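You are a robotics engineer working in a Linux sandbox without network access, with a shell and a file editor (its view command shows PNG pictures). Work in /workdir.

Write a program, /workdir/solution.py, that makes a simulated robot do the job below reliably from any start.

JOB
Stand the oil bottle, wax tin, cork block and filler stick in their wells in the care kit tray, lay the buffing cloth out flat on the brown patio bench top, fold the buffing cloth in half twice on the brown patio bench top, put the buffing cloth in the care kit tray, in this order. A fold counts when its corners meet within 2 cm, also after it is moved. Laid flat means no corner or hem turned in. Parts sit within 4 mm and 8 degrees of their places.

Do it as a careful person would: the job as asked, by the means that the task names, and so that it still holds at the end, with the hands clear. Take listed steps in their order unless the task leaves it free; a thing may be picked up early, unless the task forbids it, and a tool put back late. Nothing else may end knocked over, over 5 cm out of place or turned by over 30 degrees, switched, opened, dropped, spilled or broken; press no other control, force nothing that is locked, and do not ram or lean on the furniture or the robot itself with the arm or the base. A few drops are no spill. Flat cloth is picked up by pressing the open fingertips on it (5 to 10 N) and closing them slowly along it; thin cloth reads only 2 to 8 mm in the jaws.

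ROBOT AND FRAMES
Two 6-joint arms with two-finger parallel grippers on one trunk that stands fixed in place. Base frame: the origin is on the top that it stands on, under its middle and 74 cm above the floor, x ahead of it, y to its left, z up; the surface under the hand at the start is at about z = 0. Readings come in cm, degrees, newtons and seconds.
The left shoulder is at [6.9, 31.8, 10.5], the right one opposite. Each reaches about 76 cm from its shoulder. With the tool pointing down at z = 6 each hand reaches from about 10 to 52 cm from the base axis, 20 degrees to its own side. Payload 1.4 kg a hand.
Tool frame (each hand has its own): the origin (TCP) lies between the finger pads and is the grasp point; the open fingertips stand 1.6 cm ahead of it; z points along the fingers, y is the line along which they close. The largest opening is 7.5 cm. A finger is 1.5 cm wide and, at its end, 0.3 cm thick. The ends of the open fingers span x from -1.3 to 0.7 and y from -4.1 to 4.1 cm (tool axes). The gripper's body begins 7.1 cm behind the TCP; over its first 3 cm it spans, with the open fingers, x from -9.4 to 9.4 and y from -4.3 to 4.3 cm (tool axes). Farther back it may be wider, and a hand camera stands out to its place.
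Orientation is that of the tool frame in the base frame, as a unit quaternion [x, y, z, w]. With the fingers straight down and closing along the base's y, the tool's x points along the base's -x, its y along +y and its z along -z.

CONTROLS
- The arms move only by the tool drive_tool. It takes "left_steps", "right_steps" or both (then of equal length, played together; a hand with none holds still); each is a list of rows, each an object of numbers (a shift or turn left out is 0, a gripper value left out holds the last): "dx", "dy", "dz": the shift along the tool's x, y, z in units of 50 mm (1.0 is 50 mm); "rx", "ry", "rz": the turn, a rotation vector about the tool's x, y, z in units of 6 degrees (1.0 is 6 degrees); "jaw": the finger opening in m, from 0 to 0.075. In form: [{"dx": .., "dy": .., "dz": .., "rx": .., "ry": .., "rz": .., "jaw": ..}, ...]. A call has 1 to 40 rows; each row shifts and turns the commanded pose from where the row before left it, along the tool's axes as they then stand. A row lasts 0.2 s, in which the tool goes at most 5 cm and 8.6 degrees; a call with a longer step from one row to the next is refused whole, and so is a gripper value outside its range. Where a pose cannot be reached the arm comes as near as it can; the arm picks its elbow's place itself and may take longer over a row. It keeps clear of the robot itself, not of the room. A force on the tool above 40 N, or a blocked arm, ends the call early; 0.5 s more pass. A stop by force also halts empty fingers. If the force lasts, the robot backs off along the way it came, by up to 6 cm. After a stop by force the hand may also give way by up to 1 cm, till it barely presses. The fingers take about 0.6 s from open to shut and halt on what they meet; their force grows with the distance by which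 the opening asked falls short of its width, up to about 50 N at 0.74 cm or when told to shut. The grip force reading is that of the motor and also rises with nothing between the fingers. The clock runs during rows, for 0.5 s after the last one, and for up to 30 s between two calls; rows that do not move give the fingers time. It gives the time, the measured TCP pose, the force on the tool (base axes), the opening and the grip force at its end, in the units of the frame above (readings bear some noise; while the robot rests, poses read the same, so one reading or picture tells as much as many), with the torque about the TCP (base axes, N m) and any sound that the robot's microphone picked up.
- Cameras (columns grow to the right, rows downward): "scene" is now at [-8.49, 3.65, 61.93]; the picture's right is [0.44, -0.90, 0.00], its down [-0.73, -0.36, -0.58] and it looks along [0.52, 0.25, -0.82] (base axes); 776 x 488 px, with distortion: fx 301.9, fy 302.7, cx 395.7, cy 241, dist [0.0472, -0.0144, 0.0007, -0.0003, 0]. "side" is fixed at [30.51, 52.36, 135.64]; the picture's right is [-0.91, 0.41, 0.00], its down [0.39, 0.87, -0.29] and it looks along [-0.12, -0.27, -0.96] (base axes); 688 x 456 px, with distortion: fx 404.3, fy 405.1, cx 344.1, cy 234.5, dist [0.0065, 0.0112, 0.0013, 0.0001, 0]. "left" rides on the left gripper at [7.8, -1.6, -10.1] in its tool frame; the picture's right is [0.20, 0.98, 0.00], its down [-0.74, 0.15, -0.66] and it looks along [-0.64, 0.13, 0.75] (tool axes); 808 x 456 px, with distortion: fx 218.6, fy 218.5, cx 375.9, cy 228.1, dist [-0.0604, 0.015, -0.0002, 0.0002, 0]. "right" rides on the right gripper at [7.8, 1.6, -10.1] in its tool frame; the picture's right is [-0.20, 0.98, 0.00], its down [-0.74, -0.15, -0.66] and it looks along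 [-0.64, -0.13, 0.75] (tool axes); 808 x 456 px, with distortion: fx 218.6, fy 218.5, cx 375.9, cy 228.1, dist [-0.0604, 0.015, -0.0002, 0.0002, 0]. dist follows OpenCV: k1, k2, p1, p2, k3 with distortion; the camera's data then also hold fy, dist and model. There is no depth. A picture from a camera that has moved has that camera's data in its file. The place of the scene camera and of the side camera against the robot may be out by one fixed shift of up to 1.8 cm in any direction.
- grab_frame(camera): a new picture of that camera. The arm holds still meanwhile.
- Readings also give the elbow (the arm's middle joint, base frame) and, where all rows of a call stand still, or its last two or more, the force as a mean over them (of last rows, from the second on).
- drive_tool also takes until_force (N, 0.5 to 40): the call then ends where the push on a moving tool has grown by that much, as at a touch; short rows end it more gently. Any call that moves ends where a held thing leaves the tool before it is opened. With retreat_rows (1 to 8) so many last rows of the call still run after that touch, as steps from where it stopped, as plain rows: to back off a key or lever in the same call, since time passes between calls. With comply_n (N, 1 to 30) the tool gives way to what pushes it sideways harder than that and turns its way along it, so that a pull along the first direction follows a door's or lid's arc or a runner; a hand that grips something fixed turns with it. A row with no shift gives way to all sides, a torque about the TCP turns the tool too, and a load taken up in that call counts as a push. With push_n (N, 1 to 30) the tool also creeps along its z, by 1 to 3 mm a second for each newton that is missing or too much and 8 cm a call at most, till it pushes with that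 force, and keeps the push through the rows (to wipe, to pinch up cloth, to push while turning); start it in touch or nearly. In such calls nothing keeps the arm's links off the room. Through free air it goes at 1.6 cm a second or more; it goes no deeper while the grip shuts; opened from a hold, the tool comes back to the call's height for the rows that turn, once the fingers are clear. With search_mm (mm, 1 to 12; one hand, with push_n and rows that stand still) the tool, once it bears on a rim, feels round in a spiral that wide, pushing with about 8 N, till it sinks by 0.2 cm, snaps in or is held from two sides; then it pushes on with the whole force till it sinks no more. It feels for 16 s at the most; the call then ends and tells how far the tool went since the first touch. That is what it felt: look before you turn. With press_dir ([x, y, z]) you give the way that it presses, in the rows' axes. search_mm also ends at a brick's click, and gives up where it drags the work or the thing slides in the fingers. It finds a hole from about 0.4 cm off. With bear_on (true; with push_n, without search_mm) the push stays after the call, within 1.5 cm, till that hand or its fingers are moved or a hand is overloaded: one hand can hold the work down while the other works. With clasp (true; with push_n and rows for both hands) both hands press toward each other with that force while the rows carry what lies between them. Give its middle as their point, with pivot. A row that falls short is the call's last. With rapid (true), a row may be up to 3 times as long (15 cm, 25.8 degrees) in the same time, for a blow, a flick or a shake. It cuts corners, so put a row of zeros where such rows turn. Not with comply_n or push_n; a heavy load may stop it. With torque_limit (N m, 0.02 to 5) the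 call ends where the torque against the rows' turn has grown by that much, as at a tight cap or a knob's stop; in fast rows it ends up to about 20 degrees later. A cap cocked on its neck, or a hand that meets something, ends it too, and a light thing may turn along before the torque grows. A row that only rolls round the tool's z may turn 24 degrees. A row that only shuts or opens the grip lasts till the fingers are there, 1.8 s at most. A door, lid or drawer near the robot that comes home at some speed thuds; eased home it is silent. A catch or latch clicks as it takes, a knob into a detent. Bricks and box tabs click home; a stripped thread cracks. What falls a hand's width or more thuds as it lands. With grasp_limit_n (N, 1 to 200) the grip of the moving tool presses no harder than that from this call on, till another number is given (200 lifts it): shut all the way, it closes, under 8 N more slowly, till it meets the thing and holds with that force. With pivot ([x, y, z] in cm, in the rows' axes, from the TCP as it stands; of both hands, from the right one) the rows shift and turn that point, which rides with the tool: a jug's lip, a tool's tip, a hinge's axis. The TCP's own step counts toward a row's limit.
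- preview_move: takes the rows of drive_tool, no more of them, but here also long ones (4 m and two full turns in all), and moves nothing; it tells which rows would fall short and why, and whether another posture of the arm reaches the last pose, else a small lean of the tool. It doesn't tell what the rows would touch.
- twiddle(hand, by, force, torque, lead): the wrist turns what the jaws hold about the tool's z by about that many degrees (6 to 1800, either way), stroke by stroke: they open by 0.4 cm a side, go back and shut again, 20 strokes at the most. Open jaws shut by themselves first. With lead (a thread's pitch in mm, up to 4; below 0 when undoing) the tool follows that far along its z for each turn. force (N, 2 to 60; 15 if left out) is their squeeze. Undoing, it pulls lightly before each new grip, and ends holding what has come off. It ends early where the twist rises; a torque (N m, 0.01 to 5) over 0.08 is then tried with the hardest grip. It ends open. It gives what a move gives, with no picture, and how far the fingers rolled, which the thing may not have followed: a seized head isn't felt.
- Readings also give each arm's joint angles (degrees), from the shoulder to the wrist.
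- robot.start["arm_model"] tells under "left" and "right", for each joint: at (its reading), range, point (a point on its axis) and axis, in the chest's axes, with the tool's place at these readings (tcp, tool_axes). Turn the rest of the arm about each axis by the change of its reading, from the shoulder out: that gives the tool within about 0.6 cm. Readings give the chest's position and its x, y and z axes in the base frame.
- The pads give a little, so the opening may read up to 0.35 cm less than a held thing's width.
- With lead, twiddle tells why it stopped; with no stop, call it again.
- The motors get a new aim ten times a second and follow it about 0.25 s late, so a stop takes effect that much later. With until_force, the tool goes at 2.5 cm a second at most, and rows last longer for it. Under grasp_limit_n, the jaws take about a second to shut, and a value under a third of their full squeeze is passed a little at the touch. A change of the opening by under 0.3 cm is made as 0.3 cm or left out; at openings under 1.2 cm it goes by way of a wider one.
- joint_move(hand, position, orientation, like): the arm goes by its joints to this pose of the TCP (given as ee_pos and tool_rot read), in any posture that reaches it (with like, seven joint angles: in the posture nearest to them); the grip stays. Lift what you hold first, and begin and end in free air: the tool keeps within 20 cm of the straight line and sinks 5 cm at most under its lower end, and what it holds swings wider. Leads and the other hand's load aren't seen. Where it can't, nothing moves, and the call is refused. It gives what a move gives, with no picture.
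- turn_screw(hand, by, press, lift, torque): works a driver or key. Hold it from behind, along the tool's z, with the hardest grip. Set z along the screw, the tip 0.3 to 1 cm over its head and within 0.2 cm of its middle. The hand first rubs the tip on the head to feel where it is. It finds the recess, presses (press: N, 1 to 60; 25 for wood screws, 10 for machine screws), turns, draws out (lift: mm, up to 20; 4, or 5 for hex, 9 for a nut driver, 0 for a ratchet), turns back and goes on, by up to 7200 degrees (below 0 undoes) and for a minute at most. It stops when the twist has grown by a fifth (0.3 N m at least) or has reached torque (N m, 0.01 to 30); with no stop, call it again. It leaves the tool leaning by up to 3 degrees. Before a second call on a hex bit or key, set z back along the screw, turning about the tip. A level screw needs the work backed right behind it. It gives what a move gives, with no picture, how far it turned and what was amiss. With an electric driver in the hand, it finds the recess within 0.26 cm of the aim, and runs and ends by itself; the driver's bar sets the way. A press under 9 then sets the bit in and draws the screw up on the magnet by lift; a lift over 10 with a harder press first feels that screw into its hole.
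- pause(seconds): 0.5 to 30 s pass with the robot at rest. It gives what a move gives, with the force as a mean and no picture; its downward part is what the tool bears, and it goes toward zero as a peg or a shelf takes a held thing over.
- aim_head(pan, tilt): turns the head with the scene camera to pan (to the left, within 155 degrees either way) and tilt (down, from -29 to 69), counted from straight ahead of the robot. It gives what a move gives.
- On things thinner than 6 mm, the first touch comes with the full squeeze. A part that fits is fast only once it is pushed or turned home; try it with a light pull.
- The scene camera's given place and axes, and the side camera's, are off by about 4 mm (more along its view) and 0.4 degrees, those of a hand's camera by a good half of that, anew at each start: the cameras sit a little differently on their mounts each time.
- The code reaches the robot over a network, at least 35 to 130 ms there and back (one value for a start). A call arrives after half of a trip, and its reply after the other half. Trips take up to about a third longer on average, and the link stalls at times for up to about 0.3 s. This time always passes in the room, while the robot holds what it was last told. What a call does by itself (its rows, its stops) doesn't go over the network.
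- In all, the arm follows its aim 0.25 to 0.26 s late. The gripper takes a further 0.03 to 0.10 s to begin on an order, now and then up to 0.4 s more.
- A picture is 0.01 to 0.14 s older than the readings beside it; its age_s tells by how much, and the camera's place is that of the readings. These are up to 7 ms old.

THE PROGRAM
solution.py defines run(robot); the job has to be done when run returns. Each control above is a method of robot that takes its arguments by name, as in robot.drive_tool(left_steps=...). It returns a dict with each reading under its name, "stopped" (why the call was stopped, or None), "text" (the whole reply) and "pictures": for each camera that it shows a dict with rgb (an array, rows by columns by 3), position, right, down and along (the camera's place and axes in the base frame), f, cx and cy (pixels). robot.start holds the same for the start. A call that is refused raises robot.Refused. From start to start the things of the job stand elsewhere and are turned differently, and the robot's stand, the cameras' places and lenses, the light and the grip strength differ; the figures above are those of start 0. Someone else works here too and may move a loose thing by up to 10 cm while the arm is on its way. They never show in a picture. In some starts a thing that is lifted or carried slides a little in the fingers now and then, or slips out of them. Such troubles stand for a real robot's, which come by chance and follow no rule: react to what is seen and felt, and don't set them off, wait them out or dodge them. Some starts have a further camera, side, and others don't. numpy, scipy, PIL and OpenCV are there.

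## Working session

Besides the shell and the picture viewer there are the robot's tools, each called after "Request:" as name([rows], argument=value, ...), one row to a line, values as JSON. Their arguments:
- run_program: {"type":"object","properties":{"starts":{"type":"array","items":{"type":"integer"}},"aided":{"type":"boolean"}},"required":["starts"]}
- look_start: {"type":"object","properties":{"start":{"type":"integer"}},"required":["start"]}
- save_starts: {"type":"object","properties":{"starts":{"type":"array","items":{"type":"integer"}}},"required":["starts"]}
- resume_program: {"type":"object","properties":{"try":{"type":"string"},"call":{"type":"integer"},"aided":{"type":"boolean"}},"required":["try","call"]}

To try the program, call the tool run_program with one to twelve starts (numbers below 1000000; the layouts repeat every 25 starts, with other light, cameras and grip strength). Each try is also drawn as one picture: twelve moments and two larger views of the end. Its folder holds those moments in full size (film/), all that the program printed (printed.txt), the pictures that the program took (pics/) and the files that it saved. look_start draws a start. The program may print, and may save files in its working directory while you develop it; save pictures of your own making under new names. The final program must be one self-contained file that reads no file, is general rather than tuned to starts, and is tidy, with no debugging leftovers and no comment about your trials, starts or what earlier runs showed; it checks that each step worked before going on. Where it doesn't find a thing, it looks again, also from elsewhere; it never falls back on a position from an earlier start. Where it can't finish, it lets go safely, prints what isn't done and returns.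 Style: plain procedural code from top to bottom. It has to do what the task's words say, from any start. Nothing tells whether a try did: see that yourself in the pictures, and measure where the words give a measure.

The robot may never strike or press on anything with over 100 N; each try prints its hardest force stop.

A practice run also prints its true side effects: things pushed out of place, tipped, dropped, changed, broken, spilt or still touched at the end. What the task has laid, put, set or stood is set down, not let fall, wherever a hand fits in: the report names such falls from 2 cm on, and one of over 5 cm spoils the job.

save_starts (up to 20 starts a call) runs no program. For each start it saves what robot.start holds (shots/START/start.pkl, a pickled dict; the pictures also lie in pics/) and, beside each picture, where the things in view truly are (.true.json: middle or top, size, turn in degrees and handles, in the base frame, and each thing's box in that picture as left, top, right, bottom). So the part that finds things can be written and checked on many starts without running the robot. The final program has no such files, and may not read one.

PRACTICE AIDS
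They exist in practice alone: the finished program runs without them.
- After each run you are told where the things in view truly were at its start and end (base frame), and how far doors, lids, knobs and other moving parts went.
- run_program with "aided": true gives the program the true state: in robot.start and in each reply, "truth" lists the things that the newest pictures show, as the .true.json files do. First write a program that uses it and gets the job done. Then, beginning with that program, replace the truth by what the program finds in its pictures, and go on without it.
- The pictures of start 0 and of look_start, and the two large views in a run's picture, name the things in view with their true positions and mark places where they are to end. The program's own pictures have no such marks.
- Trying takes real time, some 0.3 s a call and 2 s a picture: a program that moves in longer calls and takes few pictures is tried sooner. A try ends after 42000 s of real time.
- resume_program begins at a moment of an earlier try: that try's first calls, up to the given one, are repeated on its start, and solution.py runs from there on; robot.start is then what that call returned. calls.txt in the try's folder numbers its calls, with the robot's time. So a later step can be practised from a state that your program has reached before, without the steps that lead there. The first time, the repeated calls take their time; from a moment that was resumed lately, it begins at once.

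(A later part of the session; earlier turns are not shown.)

View /workdir/dev/m1.png

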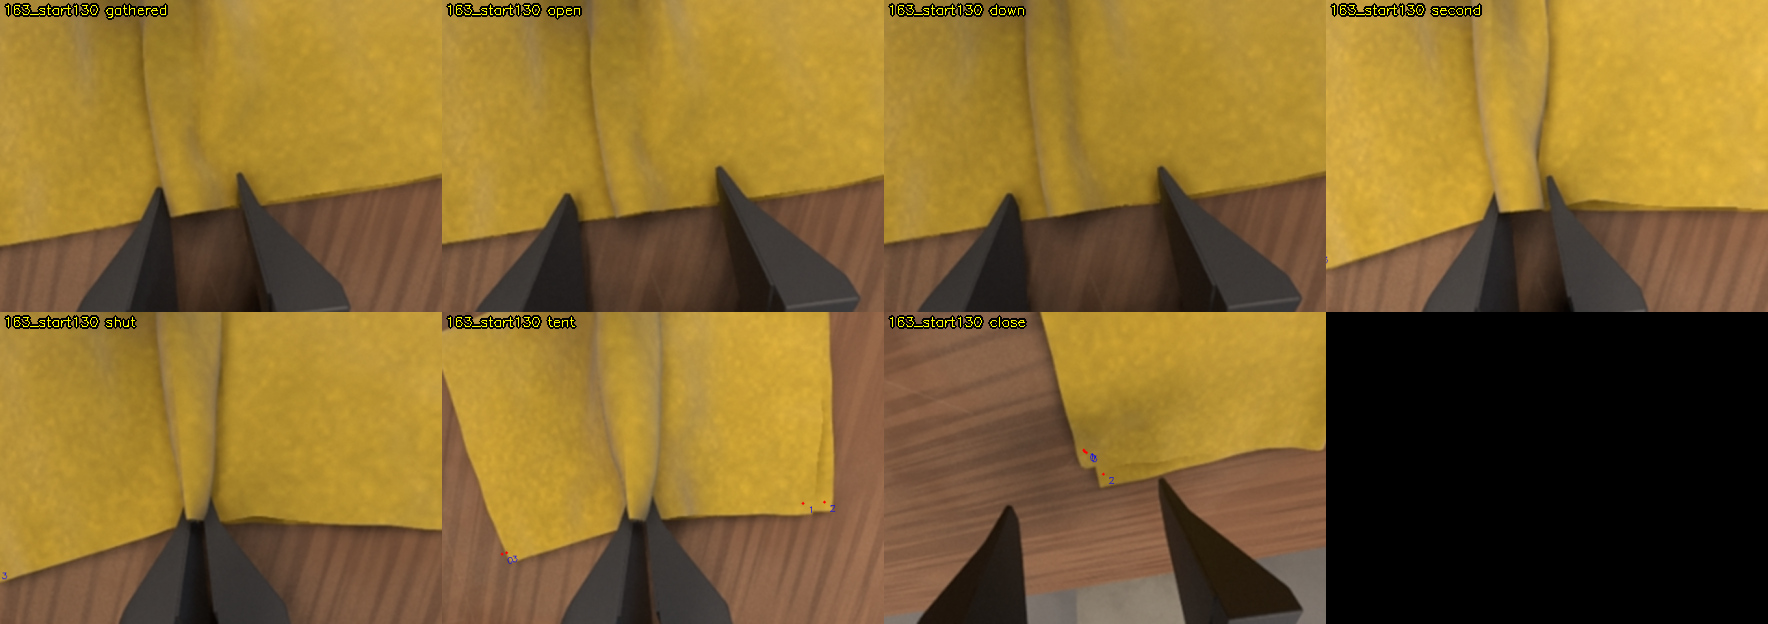

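```bash
cd /workdir; ls; ls dev/src; wc -l dev/src/*; cat dev/queue.txt
```

```text
dev
pics
runs
shots
solution.py
start0
00_head.py
10_geometry.py
20_hand.py
30_tray.py
40_motion.py
50_looking.py
60_part_sight.py
62_parts.py
64_stand.py
70_cloth.py
72_pinch.py
74_flatten.py
76_fold.py
90_run.py
    73 dev/src/00_head.py
   247 dev/src/10_geometry.py
    83 dev/src/20_hand.py
   157 dev/src/30_tray.py
   276 dev/src/40_motion.py
   115 dev/src/50_looking.py
   172 dev/src/60_part_sight.py
    91 dev/src/62_parts.py
   223 dev/src/64_stand.py
   147 dev/src/70_cloth.py
   162 dev/src/72_pinch.py
   199 dev/src/74_flatten.py
   236 dev/src/76_fold.py
    19 dev/src/90_run.py
  2200 total
run='125_start130',call=7,op2=5.9,g2=0,F2=16
```

```bash
cd /workdir; cat dev/x_r1.py; cat dev/dbg.py; cat dev/x_all.py; cat dev/build.py
```

```text
import sys; sys.path.insert(0,'/workdir/dev')
from dbg import *
def reporter(job,line):
    C=corners(job); X=direction(line+90); R2=np.c_[at_height(X,0),at_height(direction(line+180),0),UP]
    o=np.argsort(C[:,:2]@X); o=[*sorted(o[:2],key=lambda k:-C[k,2]),*sorted(o[2:],key=lambda k:-C[k,2])]
    # top ply: the pair of corners that share a hem
    if (o[0]-o[2])%2==0: o[2],o[3]=o[3],o[2]
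    def rep(tag,cam='right'):
        look(job,cam,tag); P=(corners(job)[o]-at_height(tip_of(tool(job,'right')),0))@R2
        log(tag.ljust(9),'near',P[0].round(1),P[1].round(1),'far',P[2].round(1),P[3].round(1),'| imb top %.1f bot %.1f span %.1f %.1f p %.2f'%(P[0,0]+P[2,0],P[1,0]+P[3,0],P[2,0]-P[0,0],P[3,0]-P[1,0],(P[3,0]-P[1,0]-P[2,0]+P[0,0])/2),
            'w',[width(job,h) for h in HANDS],'z',[float(tip_of(tool(job,h))[2].round(1)) for h in HANDS],'' if 'buffing cloth' in job.robot.seen else 'STALE')
    return rep,o,R2
def ease(job,spots,zs): follow(job,{h:[must_reach(job,h,above(p,z)) for z in zs] for h,p in spots.items()})
def grip(job,shape,g):
    fold,hems,angle=facing_side(shape,125); line=wrap(angle-180); op=g('op',7.4); F=g('F',20.); F2=g('F2',14.); opL=g('opL',4.4); sag=g('sag',2.4)
    rep,o,R2=reporter(job,line); both=lambda v:dict.fromkeys(HANDS,v)
    spots={"left":tip_pose(at_height(fold+g('inL',1.1)*direction(line),0),attitude(line,30)),"right":tip_pose(at_height(hems-g('inR',1.7)*direction(line),g('zR',.3)),attitude(line,-39))}
    spots={h:nudge(p,(*g('bias',{'left':-.2,'right':0})[h]*direction(line+90),0,0,0,0)) for h,p in centre_on(job,shape,spots,line,op).items()}
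    left,right=({h:spots[h]} for h in HANDS)
    def reach(): log('  reach',[np.round(cloth_reach(job,h,line),1) for h in HANDS])
    set_jaws(job,{'left':[opL]})
    press(job,spots,{'left':g('FL',12.),'right':F}); rep('pressed'); reach()
    set_jaws(job,{'left':[g('gL',1.3)],'right':[op-g('gather',3.5)]},grasp_limit_n=200); rep('gathered'); look(job,'left','gathered'); reach()
    bear_down(job,spots,both(3.),(),(2,1,1)); set_jaws(job,{'left':[0]})
    ease(job,right,(.4,1.,1.4)); set_jaws(job,{'right':[g('op2',7.4)]}); rep('open')
    carry(job,{'left':[at_height(tip_of(spots['left']),sag)]},step=1); look(job,'left','up')
    bear_down(job,right,both(F2),(1.2,.7,.3,.1),(.2,.5,.8,1)); rep('down'); reach()
    set_jaws(job,{'right':[g('g2',2.3)]}); rep('second'); reach()
    bear_down(job,right,both(g('F3',3.)),(),(2,1,1))
    set_jaws(job,{'right':[0]},grasp_limit_n=g('lim',200)); rep('shut'); reach()
    return spots,line,rep,o,R2,sag
@guarded
def run(robot,box):
    v=variant(); g=lambda k,d:getattr(v,k,d); job=resume(robot,box,v.run,v.call)
    shape=see_cloth(job); job.hook('fold',shape)
    spots,line,rep,o,R2,sag=grip(job,shape,g)
    core.check_halves=lambda job,line:(note(job,job.robot.pause(seconds=.5)),rep('tent'),log('reach',[np.round(cloth_reach(job,h,line),1) for h in HANDS]))
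    drape(job,spots,line,-13.,(40,60),sag)
    shape=see_cloth(job); job.hook('fold',shape); C=corners(job)[o]; log('END nearTop->',*(C[1:]-C[0]).round(1))
    closeup(job,'right',C.mean(0),'close')
"""dev helpers: truth, logging"""
import os,sys,pickle,time,core
from core import *
np.set_printoptions(precision=2,suppress=True,linewidth=200)
def start_no(): return int(os.getcwd().split('start')[-1])
LOGF=None
def log(*a):
    global LOGF
    if LOGF is None: LOGF=open('log.txt','w')
    print(*a,file=LOGF,flush=True)
class Spy:
    """wraps robot: remembers truth, keeps pictures"""
    def __init__(s,robot): s.r=robot; s.start=robot.start; s.Refused=robot.Refused; s.truth={t['name']:t for t in robot.start.get('truth') or []}; s.n=0; s.pics=[]; s.calls=0; s.t0=time.time(); s.cmd={h:read_pose(robot.start,h) for h in HANDS}; s.moves=[]
    def __getattr__(s,name):
        f=getattr(s.r,name)
        def g(**kw):
            r=f(**kw); s.calls+=1
            if name=='drive_tool':
                for h in HANDS:
                    if h+'_steps' not in kw: continue
                    Q=[]
                    for w in kw[h+'_steps']:
                        s.cmd[h]=compose(s.cmd[h],(5*np.array([w.get(k,0) for k in('dx','dy','dz')]),rot(6*np.array([w.get(k,0) for k in('rx','ry','rz')])))); Q.append(inverse(h,s.cmd[h]))
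                    if r['stopped']: s.cmd[h]=read_pose(r,h)
                    s.moves.append((h,Q,inverse(h,read_pose(r,h)),r['stopped'],s.calls))
            if name=='grab_frame':
                s.n+=1; s.truth.update({t['name']:t for t in r.get('truth') or []}); s.seen=[t['name'] for t in r.get('truth') or []]
            elif r.get('stopped'): log('STOPPED',name,r['stopped'][:170])
            elif name=='drive_tool' and 'out of reach' in r['text']: log('SHORT',[l for l in r['text'].splitlines() if 'out of reach' in l],[np.round(r[h+'_ee_pos']).tolist() for h in HANDS],[np.round(r[h+'_joint angles']).tolist() for h in HANDS])
            return r
        return g
_look=core.look
def look(job,camera,tag=''):
    v=_look(job,camera); v.cam=camera; v.tag=tag; v.truth=dict(job.robot.truth); v.reading={k:x for k,x in job.reading.items() if k not in('pictures','text','truth','arm_model')}; v.arms={h:job.q[h].copy() for h in HANDS}
    w=SimpleNamespace(**vars(v)); os.makedirs('v',exist_ok=True); w.file=f'v/{len(job.robot.pics):03d}.png'; cv2.imwrite(w.file,v.rgb,[cv2.IMWRITE_PNG_COMPRESSION,1]); w.rgb=None; w.hidden=np.packbits(v.hidden); w.call=job.robot.calls
    job.robot.pics.append(w); return v
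core.look=look
def dump(job):
    job.trace=job.hook=None
    pickle.dump((SimpleNamespace(**{k:v for k,v in vars(job).items() if k!='robot'}),job.robot.pics),open('views.pkl','wb'))
def load(run,keep=None):
    job,V=pickle.load(open(f'/workdir/runs/{run}/views.pkl','rb')); V=[v for v in V if not keep or keep(v)]; job.trace=print
    for v in V:
        v.rgb=cv2.imread(f'/workdir/runs/{run}/{v.file}') if hasattr(v,'file') else cv2.imdecode(v.png,1); v.hidden=np.unpackbits(v.hidden)[:v.rgb[:,:,0].size].reshape(v.rgb.shape[:2])>0
    return job,V
def keep(job,name): pickle.dump(SimpleNamespace(**{k:v for k,v in vars(job).items() if k not in('robot','reading','trace','hook')}),open(f'job_{name}.pkl','wb')); log('KEEP',name,'calls',job.robot.calls,'t',job.reading['time'])
def restore(robot,run,name):
    job=pickle.load(open(f'/workdir/runs/{run}/job_{name}.pkl','rb')); job.robot=robot; job.trace=log; job.failed_spots=[]; job.hook=lambda name:cloth(job,'h '+name); note(job,robot.start); job.load=getattr(job,'load',dict.fromkeys(HANDS,np.zeros((0,3)))); return job
def miss(job,hand,pose):
    p,R=tool(job,hand); return p-pose[0],rotvec(R@pose[1].T)
def cloth(job,tag,cam='scene'):
    look(job,cam,tag); return truth_log(job,tag)
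def truth_log(job,tag):
    t=job.robot.truth['buffing cloth']; C=np.array(t['own_corners'])
    log('CLOTH',tag,'' if 'buffing cloth' in job.robot.seen else 'STALE',C.tolist(),t['lies_open'],'t',job.reading['time'],'calls',job.robot.calls)
    return C
def tag(job,name): job.robot.pics[-1].tag=name
def spread(C): return round(max(norm(a[:2]-b[:2]) for a in C for b in C),1)
def wrap_fn(name,after=None,before=None):
    f=getattr(core,name)
    def g(*a,**k):
        if before: before(*a,**k)
        r=f(*a,**k)
        if after: after(r,*a,**k)
        return r
    setattr(core,name,g); globals()[name]=g
def _take(job,shape,spots,**k):
    [v for v in job.robot.pics if v.cam=='scene'][-1].spots=spots
wrap_fn('take',before=_take)
def _pinched(r,job,spots,*a,**k):
    for h,p in spots.items(): log('  pinch',h,tip_of(p)[:2].round(1),'yaw',round(heading(p[1][:,1])-90),'tilt',round(math.degrees(math.acos(-p[1][2,2]))),'off',(tip_of(tool(job,h))-tip_of(p)).round(1),'w',width(job,h))
wrap_fn('pinch',_pinched)
def _pressed(r,job,spots,force,*a,**k):
    log('  press',force,*[((tip_of(tool(job,h))-tip_of(p)).round(1),job.reading[h+'_force']) for h,p in spots.items()])
wrap_fn('press',_pressed)
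def true_parts(job,seated=True):
    for part in PARTS:
        job.places[part.name]=compose(job.tray,(at_height(part.seat,.6),np.eye(3)))

def parts_from_truth(job):
    for part in PARTS:
        for n,t in job.robot.truth.items():
            if n.endswith(part.name): job.places[part.name]=(at_height(t['centre'],t['foot_top_z'][0]),rot_z(t['yaw']+90))
def state(job,name):
    shape=see_cloth(job); t=job.robot.truth['buffing cloth']['lies_open']; tag(job,f'{name} {t} {shape.cover:.2f}'); C=truth_log(job,name)
    if shape.cover>.7 or name[0]!='s':
        q=four_sides(shape); log('  quad',q.corners.round(1).tolist(),'sides',q.sides.round(1),'gaps',q.gaps.round(1)); shape.quad=q
    if name[0]!='s':
        D=np.linalg.norm(C[:,None]-C,axis=-1); log('  pairs',np.sort(D[np.triu_indices(4,1)]).round(1))
    return shape,t
def guarded(f):
    def run(robot):
        import traceback
        box=[]
        try: f(Spy(robot),box)
        except Exception as e: log('FAILED',traceback.format_exc()[-900:])
        finally:
            if box: dump(box[0])
    return run
def end_job(robot,run):
    job=pickle.load(open(f'/workdir/runs/{run}/views.pkl','rb'))[0]; job.robot=robot; job.trace=log; note(job,robot.start); return job
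def corners(job): return np.array(job.robot.truth['buffing cloth']['own_corners'])
def closeup(job,hand,point,tag,yaw=None,z=7):
    yaw=bearing(hand,point) if yaw is None else yaw
    p=at_height(np.array(point[:2])-3*direction(yaw),z)
    travel(job,{hand:nearest_pose(job,hand,p,attitude(yaw,10),job.q[hand])},{hand:7.5}); note(job,job.robot.pause(seconds=.5)); look(job,hand,tag); return truth_log(job,tag)
def dist(job,tag,cam='scene'):
    C=cloth(job,tag,cam); log('  d01 d12 d23 d30 d02 d13',[float(round(norm(C[i]-C[j]),1)) for i,j in ((0,1),(1,2),(2,3),(3,0),(0,2),(1,3))]); return C
def take_at(job,pts,yaws=None):
    spots={h:pinch_pose(job,h,np.array(p[:2]),(yaws or {}).get(h,0)) for h,p in pts.items()}
    travel(job,{h:above(p,4) for h,p in spots.items()},dict.fromkeys(spots,4)); pinch(job,spots); return spots
def rapid(job,hands,offsets):
    rows={}
    for h in hands:
        base=job.command[h]; poses=[base]+[(base[0]+np.array(o[:3],float),rot(np.array(o[3:6] if len(o)>3 else (0,0,0),float))@base[1]) for o in offsets]
        rows[h]=[row_between(a,b) for a,b in zip(poses,poses[1:])]; job.command[h]=poses[-1]
    drive(job,rows,rapid=True)
def jshake(job,hands,dqs):
    rows={}
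    for h in hands:
        q=inverse(h,job.command[h]); poses=[job.command[h]]+[forward(h,q+np.array(d,float)) for d in dqs]
        rows[h]=[row_between(a,b) for a,b in zip(poses,poses[1:])]; job.command[h]=poses[-1]
    t=job.reading['time']; drive(job,rows,rapid=True); log('  shake took',round(job.reading['time']-t,1),len(dqs),[l for l in job.reading['text'].split('\n') if 'reach' in l or 'stop' in l])
def variant():
    import fcntl
    with open('/workdir/dev/queue.txt','r+') as f:
        fcntl.flock(f,fcntl.LOCK_EX); L=f.read().splitlines(); f.seek(0); f.truncate(); f.write('\n'.join(L[1:]))
    log('VARIANT',L[0]); return SimpleNamespace(**eval('dict(%s)'%L[0]))
def flat108(robot,box):
    job=restore(robot,'042_start108','parts'); box.append(job)
    travel(job,{h:above(rest_pose(job,h),1) for h in HANDS})
    return job,state(job,'s5')[0]
def pairs(job,tag,cam='scene',P=((0,1),(3,2))):
    look(job,cam,tag); C=corners(job); log('PAIRS',tag,*[(C[j]-C[i]).round(1) for i,j in P],'z',C[:,2],'tips',*[tip_of(tool(job,h)).round(1) for h in HANDS],'w',[width(job,h) for h in HANDS],'' if 'buffing cloth' in job.robot.seen else 'STALE'); return C
def move_tips(job,routes,axes,step=2.5): carry(job,routes,axes,step)
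def half108(robot,box,run='052_start108'):
    job=end_job(robot,run); box.append(job); job.hook=lambda n:None
    job.command={h:read_pose(robot.start,h) for h in HANDS}
    for k in range(2): travel(job,{h:above(rest_pose(job,h),1-k) for h in HANDS})
    return job,state(job,'f1')[0]
LIMIT=[1200]
def hooks(job):
    job.trace=log; count=itertools.count()
    def hook(name,shape=None):
        if shape is None: look(job,'scene')
        t=job.robot.truth['buffing cloth']; C=np.array(t['own_corners']); D=np.sort(np.linalg.norm(C[:,None]-C,axis=-1)[np.triu_indices(4,1)]).round(1); k=next(count)
        s=f"@{k} {name} call {job.robot.calls} t {job.reading['time']:.0f} open {t['lies_open']}"+('' if 'buffing cloth' in job.robot.seen else ' STALE')
        if shape is not None:
            s+=f' cover {shape.cover:.2f}'
            if name!='flat' or shape.cover>.8: q=four_sides(shape); s+=f' sides {q.sides.round(1)} gaps {q.gaps.round(1)}'+(f' shear {q.shear:.1f}' if shape.cover>.8 else '')
            pickle.dump(SimpleNamespace(**{k:v for k,v in vars(job).items() if k not in('robot','reading','trace','hook')}),open(f'job_{job.robot.calls}.pkl','wb'))
        if name!='flat': s+=f' pairs {D} w {[width(job,h) for h in HANDS]}'
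        if name=='flat' and job.reading['time']>LIMIT[0]: log(s); raise KeyError('time')
        log(s); log('   C',C.tolist()); [v for v in job.robot.pics if v.cam=='scene'][-1].tag=f"{name}{k} {t['lies_open']}"
    job.hook=hook
def resume(robot,box,run,call):
    job=pickle.load(open(f'/workdir/runs/{run}/job_{call}.pkl','rb')); job.robot=robot; job.aim=getattr(job,'aim',dict.fromkeys(HANDS,np.zeros(3))); job.on_cloth=True; job.edge=getattr(job,'edge',job.tray[0][0]+29.5); note(job,robot.start); box.append(job); hooks(job); return job
import sys; sys.path.insert(0,'/workdir/dev')
from dbg import *
from x_fix import *
@guarded
def run(robot,box):
    B=core.begin
    def begin(r): job=B(r); box.append(job); hooks(job); return job
    core.begin=begin; core.print=log
    S=core.stand_in_well
    def stand(job,part): S(job,part); log('DONE',part.name,job.reading['time'],robot.calls)
    core.stand_in_well=stand
    patch()
    core.run(robot); log('END',box[0].reading['time'],robot.calls)
import glob,sys
src='\n\n'.join(open(f).read().rstrip('\n')+'\n' for f in sorted(glob.glob('/workdir/dev/src/*.py')))
open('/workdir/dev/core.py','w').write(src)
if 'final' in sys.argv: open('/workdir/solution.py','w').write(src)
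```

```bash
cd /workdir; cat dev/src/76_fold.py dev/src/90_run.py
```

```text
# --------------------------------------------------------------------------- folding and stowing the cloth


def facing_side(shape, angle):
    """The middle of a four-sided shape's side that faces most nearly a heading, that of the side opposite, and
    the heading which the first one faces."""
    corners = four_sides(shape).corners
    middles = (corners + np.roll(corners, -1, 0)) / 2
    side = np.argmax([unit(middles[k] - middles[k - 2]) @ direction(angle) for k in range(4)])
    return middles[side], middles[side - 2], heading(middles[side] - middles[side - 2])


def centre_on(job, shape, spots, line, opening):
    """Hover over poses on a line across the cloth; gives them shifted to where it reaches equally far on both sides."""
    hover(job, shape, spots, opening)
    centred = {}
    for hand, (position, axes) in spots.items():
        left, right = cloth_reach(job, hand, line)
        across = at_height(direction(line + 90), 0)
        shift = (tip_of(tool(job, hand)) - tip_of(spots[hand])) @ across + (left - right) / 2
        job.trace("  centre", hand, round(left, 1), round(right, 1), round(shift, 1))
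        centred[hand] = position + across * shift * (abs(shift) < 1.2 and abs(left + right - CLOTH_SIDE) < 2), axes
    job.hook("centred")
    return centred


def take_loops(job, spots):
    """Gather both layers of the halved cloth into a loop in each hand.

    That takes wide jaws, pressed hard. At the open side it takes two goes, with the left hand holding up the ridge between them.
    """
    left, right = ({hand: spots[hand]} for hand in HANDS)
    press(job, spots, dict.fromkeys(HANDS, 20.0))
    shut_along(job, spots, 20.0, 3.0)
    follow(job, {hand: [must_reach(job, hand, above(pose, z)) for z in (0.1, 0.3, 0.5, 0.6, 0.6)] for hand, pose in spots.items()})
    shut_along(job, {"left": above(left["left"], 0.5)}, 0.0, 0)
    follow(job, {"right": [must_reach(job, "right", above(right["right"], z)) for z in (0.1, 0.4, 1.0, 1.4)]})
    set_jaws(job, {"right": [WIDE_OPENING]})
    carry(job, {"left": [at_height(tip_of(left["left"]), LOOP_DEPTH)]}, step=1)
    pinch(job, right, 20.0, 1.6)


def check_halves(job, line):
    """The cloth has to slope down from the fingers equally far on both sides of a line."""
    note(job, job.robot.pause(seconds=0.5))
    reach = np.array([cloth_reach(job, hand, line) for hand in HANDS])
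    job.trace("  tent", reach.round(1).tolist())
    job.hook("tent")
    if np.abs(reach[:, 0] - reach[:, 1]).max() > 1.9:
        raise Trouble("the cloth isn't held by its middle")


def drape(job, spots, line, lane, leans, sag=0.0):
    """Lift the cloth by the line between two pinches till its halves hang together beyond the bench's edge, and draw it in.

    The tools lean to the right, by the second of the leans at the edge; the right hand keeps lower by sag.
    """
    first, apart = tip_of(spots["left"])[:2], norm((tip_of(spots["left"]) - tip_of(spots["right"]))[:2])
    start, edge, (lean, steep) = np.array([46.0, lane]), job.edge, leans

    def move(stops):
        routes = {hand: [] for hand in HANDS}
        for (point, z, share, tilt), hand in itertools.product(stops, HANDS):
            angle = line + share * (-89 - line)
            leaning = rot(at_height(tilt * direction(angle), 0))
            tip = at_height(point, z) + (hand == "right") * (at_height((apart + 0.3 + 0.7 * share) * direction(angle), 0) - sag * leaning[:, 2])
            routes[hand].append(nearest_pose(job, hand, tip, leaning @ rot_z(angle - line) @ spots[hand][1], job.q[hand]))
        follow(job, joint_paths(job, routes, 2), apart=-1.5)

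    if not all(holds_cloth(job, hand) for hand in HANDS):
        raise Trouble("the fingers don't get hold of the cloth's middle")
    move([(first, 7 + sag / 2, 0, 0)])
    check_halves(job, line)
    move([(first + way * (start - first), z, share, share * lean) for way, z, share in ((0, 11, 0.2), (0.1, 15, 0.5), (0.3, 19, 0.8), (1, 20, 1))])
    move([((edge + 1.5, lane), 20, 1, steep)])
    note(job, job.robot.pause(seconds=1))
    job.hook("hang")
    move([((x, lane), z, 1, tilt) for x, z, tilt in ((edge + 1.5, 11, steep), (edge - 4, 10, steep), (edge - 21, 9, lean), (29, 4.5 + sag / 2, lean))])
    set_jaws(job, dict.fromkeys(HANDS, [PINCH_OPENING]))
    carry(job, {hand: [tip_of(tool(job, hand)) + (0, side, 5), tip_of(tool(job, hand)) + (3, 4 * side, 9)]
                for hand, side in zip(HANDS, (1, -1))}, step=2)


def see_fold(job, length, excess=2.2, gap=2.5):
    """Look at the folded cloth, which has to be a rectangle of that length, without layers that stand out."""
    shape = see_cloth(job)
    job.hook("fold", shape)
    quad = four_sides(shape)
    off = np.sort(quad.sides) - (FOLDED_SIDE, FOLDED_SIDE, length, length)
    if off.min() < -3 or off.max() > excess or quad.gaps.max() > gap:
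        raise Trouble("the fold has come out askew")
    return shape


def fold_once(job, shape):
    """Fold the flat cloth by the middles of its side hems; the fold ends up towards the robot."""
    for _ in range(4):
        left, right, angle = facing_side(shape, 90)
        line = angle - 180
        spots = {"left": pinch_pose(job, "left", left + 1.6 * direction(line), line),
                 "right": pinch_pose(job, "right", right - 1.6 * direction(line), angle)}
        if all(spots.values()):
            break
        way = np.array([job.edge - 24, left_lane(job) - 15]) - shape.middle
        slide(job, shape.middle, shape.middle + way + unit(way), -wrap(angle, 90),
              {hand: 9 * unit(way) + side * 9 * direction(angle) for hand, side in zip(HANDS, (1, -1))}, 0, 4.0)
        shape = see_cloth(job)
        job.hook("moved", shape)
    else:
        raise Trouble("the cloth is out of reach")
    spots = centre_on(job, shape, spots, line, RIDGE_OPENING)
    # Bearing down draws the far-stretched left arm back a little.
    spots["left"] = nudge(spots["left"], (0.45, 0, 0, 0, 0, 0))
    pinch(job, spots)
    drape(job, spots, line, left_lane(job), (30, 30))
    return see_fold(job, CLOTH_SIDE + 0.7)


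def slide(job, start, goal, turn, touches, opening, force):
    """Press fingertips on the cloth at these offsets from a point, and slide that to a goal with a turn.

    The hands draw apart a little on the way, which keeps the cloth taut.
    """
    def pose(hand, yaw, pitch, share, z=0.1):
        point = start + share * (goal - start) + rot_z(share * turn)[:2, :2] @ touches[hand] * (1 + 0.12 * share ** 0.7)
        axes = attitude(yaw + (share - 0.5) * turn)
        return nearest_pose(job, hand, at_height(point, z), rot(-pitch * rot_z(bearing(hand, point))[:, 1]) @ axes)

    def options(hand):
        for offset, pitch in itertools.product(range(-60, 61, 30), (0, 20)):
            yaw = bearing(hand, tip_of(pose(hand, 0, 0, 0.5))) + offset
            poses = [pose(hand, yaw, pitch, share) for share in (0, 0.5, 1)]
            twist = max(abs(wrap(yaw_of(p) - yaw - share * turn)) for p, share in zip(poses, (-0.5, 0, 0.5)))
            merit = min(3, clearance(job, hand, poses, opening + 1).min()) - twist / 8 - pitch / 60 - abs(offset) / 600
            yield SimpleNamespace(hand=hand, merit=merit, stance=(hand, yaw, pitch), joints=[must_reach(job, hand, p) for p in poses])

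    def merit(choice):
        return sum(option.merit for option in choice) + min(
            4, *(arm_gap(job, {**job.q, **{option.hand: option.joints[k] for option in choice}}) for k in range(3)))

    stances = {option.hand: option.stance for option in max(itertools.product(*map(options, touches)), key=merit)}
    shares = eased(max(3, norm(goal - start) + 0.22 * abs(turn)) / 1.5 + 1)
    travel(job, {hand: pose(*stance, 0, 3.5) for hand, stance in stances.items()}, dict.fromkeys(stances, opening))
    press(job, {hand: pose(*stance, 0) for hand, stance in stances.items()}, dict.fromkeys(stances, force))
    follow(job, {hand: [must_reach(job, hand, pose(*stance, share)) for share in shares] for hand, stance in stances.items()},
           forces=dict.fromkeys(stances, [force] * len(shares)))
    carry(job, {hand: [tip_of(tool(job, hand)) + 6 * UP] for hand in stances}, step=2)


def fold_again(job, shape):
    """Turn the halved cloth till both hands can get at its middle, and fold it there."""
    fold, hems, angle = facing_side(shape, 180)
    for _ in range(3):
        if abs(wrap(angle - 115)) < 7:
            break
        slide(job, (fold + hems) / 2, np.array([37.0, -21.0]), 1.05 * wrap(115 - angle),
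              {hand: 3 * direction(angle) + 12 * direction(angle + side) for hand, side in zip(HANDS, (-90, 90))}, 0, 5.0)
        shape = see_fold(job, CLOTH_SIDE + 0.7)
        fold, hems, angle = facing_side(shape, 125)
    line = wrap(angle - 180)
    spots = {"left": tip_pose(at_height(fold + 1.4 * direction(line), 0), attitude(line, 30)),
             "right": tip_pose(at_height(hems - 2.0 * direction(line), 0.4), attitude(line, -39))}
    # Bearing down hard shifts the hands a little towards the robot.
    spots = {hand: nudge(pose, (*0.25 * direction(line + 90), 0, 0, 0, 0)) for hand, pose in centre_on(job, shape, spots, line, WIDE_OPENING).items()}
    take_loops(job, spots)
    job.hook("shut")
    drape(job, spots, line, -13.0, (40, 60), LOOP_DEPTH)
    return see_fold(job, FOLDED_SIDE, 5.1, 3.0)


def fold_cloth(job):
    """Lay the cloth flat and fold it twice; a fold that goes wrong is begun again from the flat cloth."""
    job.edge, job.on_cloth = bench_edge(job), True
    for _ in range(5):
        shape = lay_flat(job)
        try:
            return fold_again(job, fold_once(job, shape))
        except Trouble as trouble:
            job.trace("TROUBLE", trouble)
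            problem = trouble
            put_cloth_down(job)
    raise Trouble(problem)


def pinch_fold(job, hand, point, angle):
    """Pinch a fold that faces a heading: one finger stays put on the cloth while the other scoops the fold up."""
    def pose(opening, z=0.1):
        tip = point - (3.2 - opening / 2) * direction(angle)
        return nearest_pose(job, hand, at_height(tip, z + ground_level(job, at_height(tip, 0))), attitude(angle - 90))

    travel(job, {hand: pose(RIDGE_OPENING, 4)}, {hand: RIDGE_OPENING})
    press(job, {hand: pose(RIDGE_OPENING, 0)}, {hand: 7.0})
    for _ in range(6):
        openings = np.linspace(width(job, hand), 1.3, 2 + int(max(0, width(job, hand) - 1.3) / 0.45))[1:]
        try:
            follow(job, {hand: [must_reach(job, hand, pose(opening)) for opening in openings]}, {hand: openings}, {hand: [7.0] * len(openings)})
            break
        except Trouble:
            pass
    shut_along(job, {hand: pose(0.6, 0)}, 5.0, 0, False)
    if not holds_cloth(job, hand):
        raise Trouble("the fingers don't get hold of the folded cloth")


def stow(job, shape):
    """Turn the folded cloth's last fold towards the tray, and draw it by that fold over the wall into the bay."""
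    angle, problem = 180.0, "it doesn't stay in the bay"
    for _ in range(8):
        try:
            if shape is None:
                park(job)
                view = look_towards(job, job.tray[0] - (0, 10, 0))
                view.hidden = cv2.dilate(yellowness(view), np.ones((7, 7))) > 0.5
                follow_tray(job, view)
                shape = cloth_shape(job, view, 1.0) or see_cloth(job)
                job.hook("stow", shape)
            bay = compose(job.tray, (at_height(BAY_CENTRE, 0), np.eye(3)))
            if np.all(np.abs(place_points(invert(bay), np.c_[shape.outline, np.zeros(len(shape.outline))])[:, :2]) < np.add(BAY_HALF, 0.3)):
                return
            fold, hems, angle = facing_side(shape, angle)
            x, y, _ = place_points(invert(bay), at_height(fold, 0))
            wall, shape = -TRAY_HALF[1], None
            turn = wrap(heading(bay[1][:, 1]) - angle)
            if y < wall and (abs(turn) > 15 or abs(x) > 4 or y > wall - 2.5):
                slide(job, (fold + hems) / 2, place_points(bay, (0, wall - 13, 0))[:2], 1.12 * turn, {"right": np.zeros(2)}, 7.5, 6.0)
                angle += turn
                continue
            pinch_fold(job, "left", fold, angle)
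            route = [(x, y - 2, 3.5)] + [(0, along, 7) for along in (wall - 1, wall + 8, 5) if along > y] + [(0, 8, 3)]
            carry(job, {"left": place_points(bay, route)}, {"left": bay[1] @ DOWN}, 2)
            let_go(job, ["left"], 3.5)
        except Trouble as trouble:
            job.trace("TROUBLE", trouble)
            problem, shape = trouble, None
            let_go(job, [hand for hand in HANDS if tip_of(tool(job, hand))[2] < 10] or ["left"], 3.5)
    raise Trouble(problem)
# --------------------------------------------------------------------------- the job


def run(robot):
    job = begin(robot)
    undone = [f"stand the {part.name} in its well" for part in PARTS] + ["lay out and fold the cloth", "put the cloth in the tray"]
    try:
        rise_clear(job)
        calibrate(job)
        for part in PARTS:
            stand_in_well(job, part)
            undone.pop(0)
        shape = fold_cloth(job)
        undone.pop(0)
        stow(job, shape)
        undone.pop(0)
        park(job)
    except Trouble as trouble:
        print(f"Stopped: {trouble}. Not done: {'; '.join(undone)}.")
```

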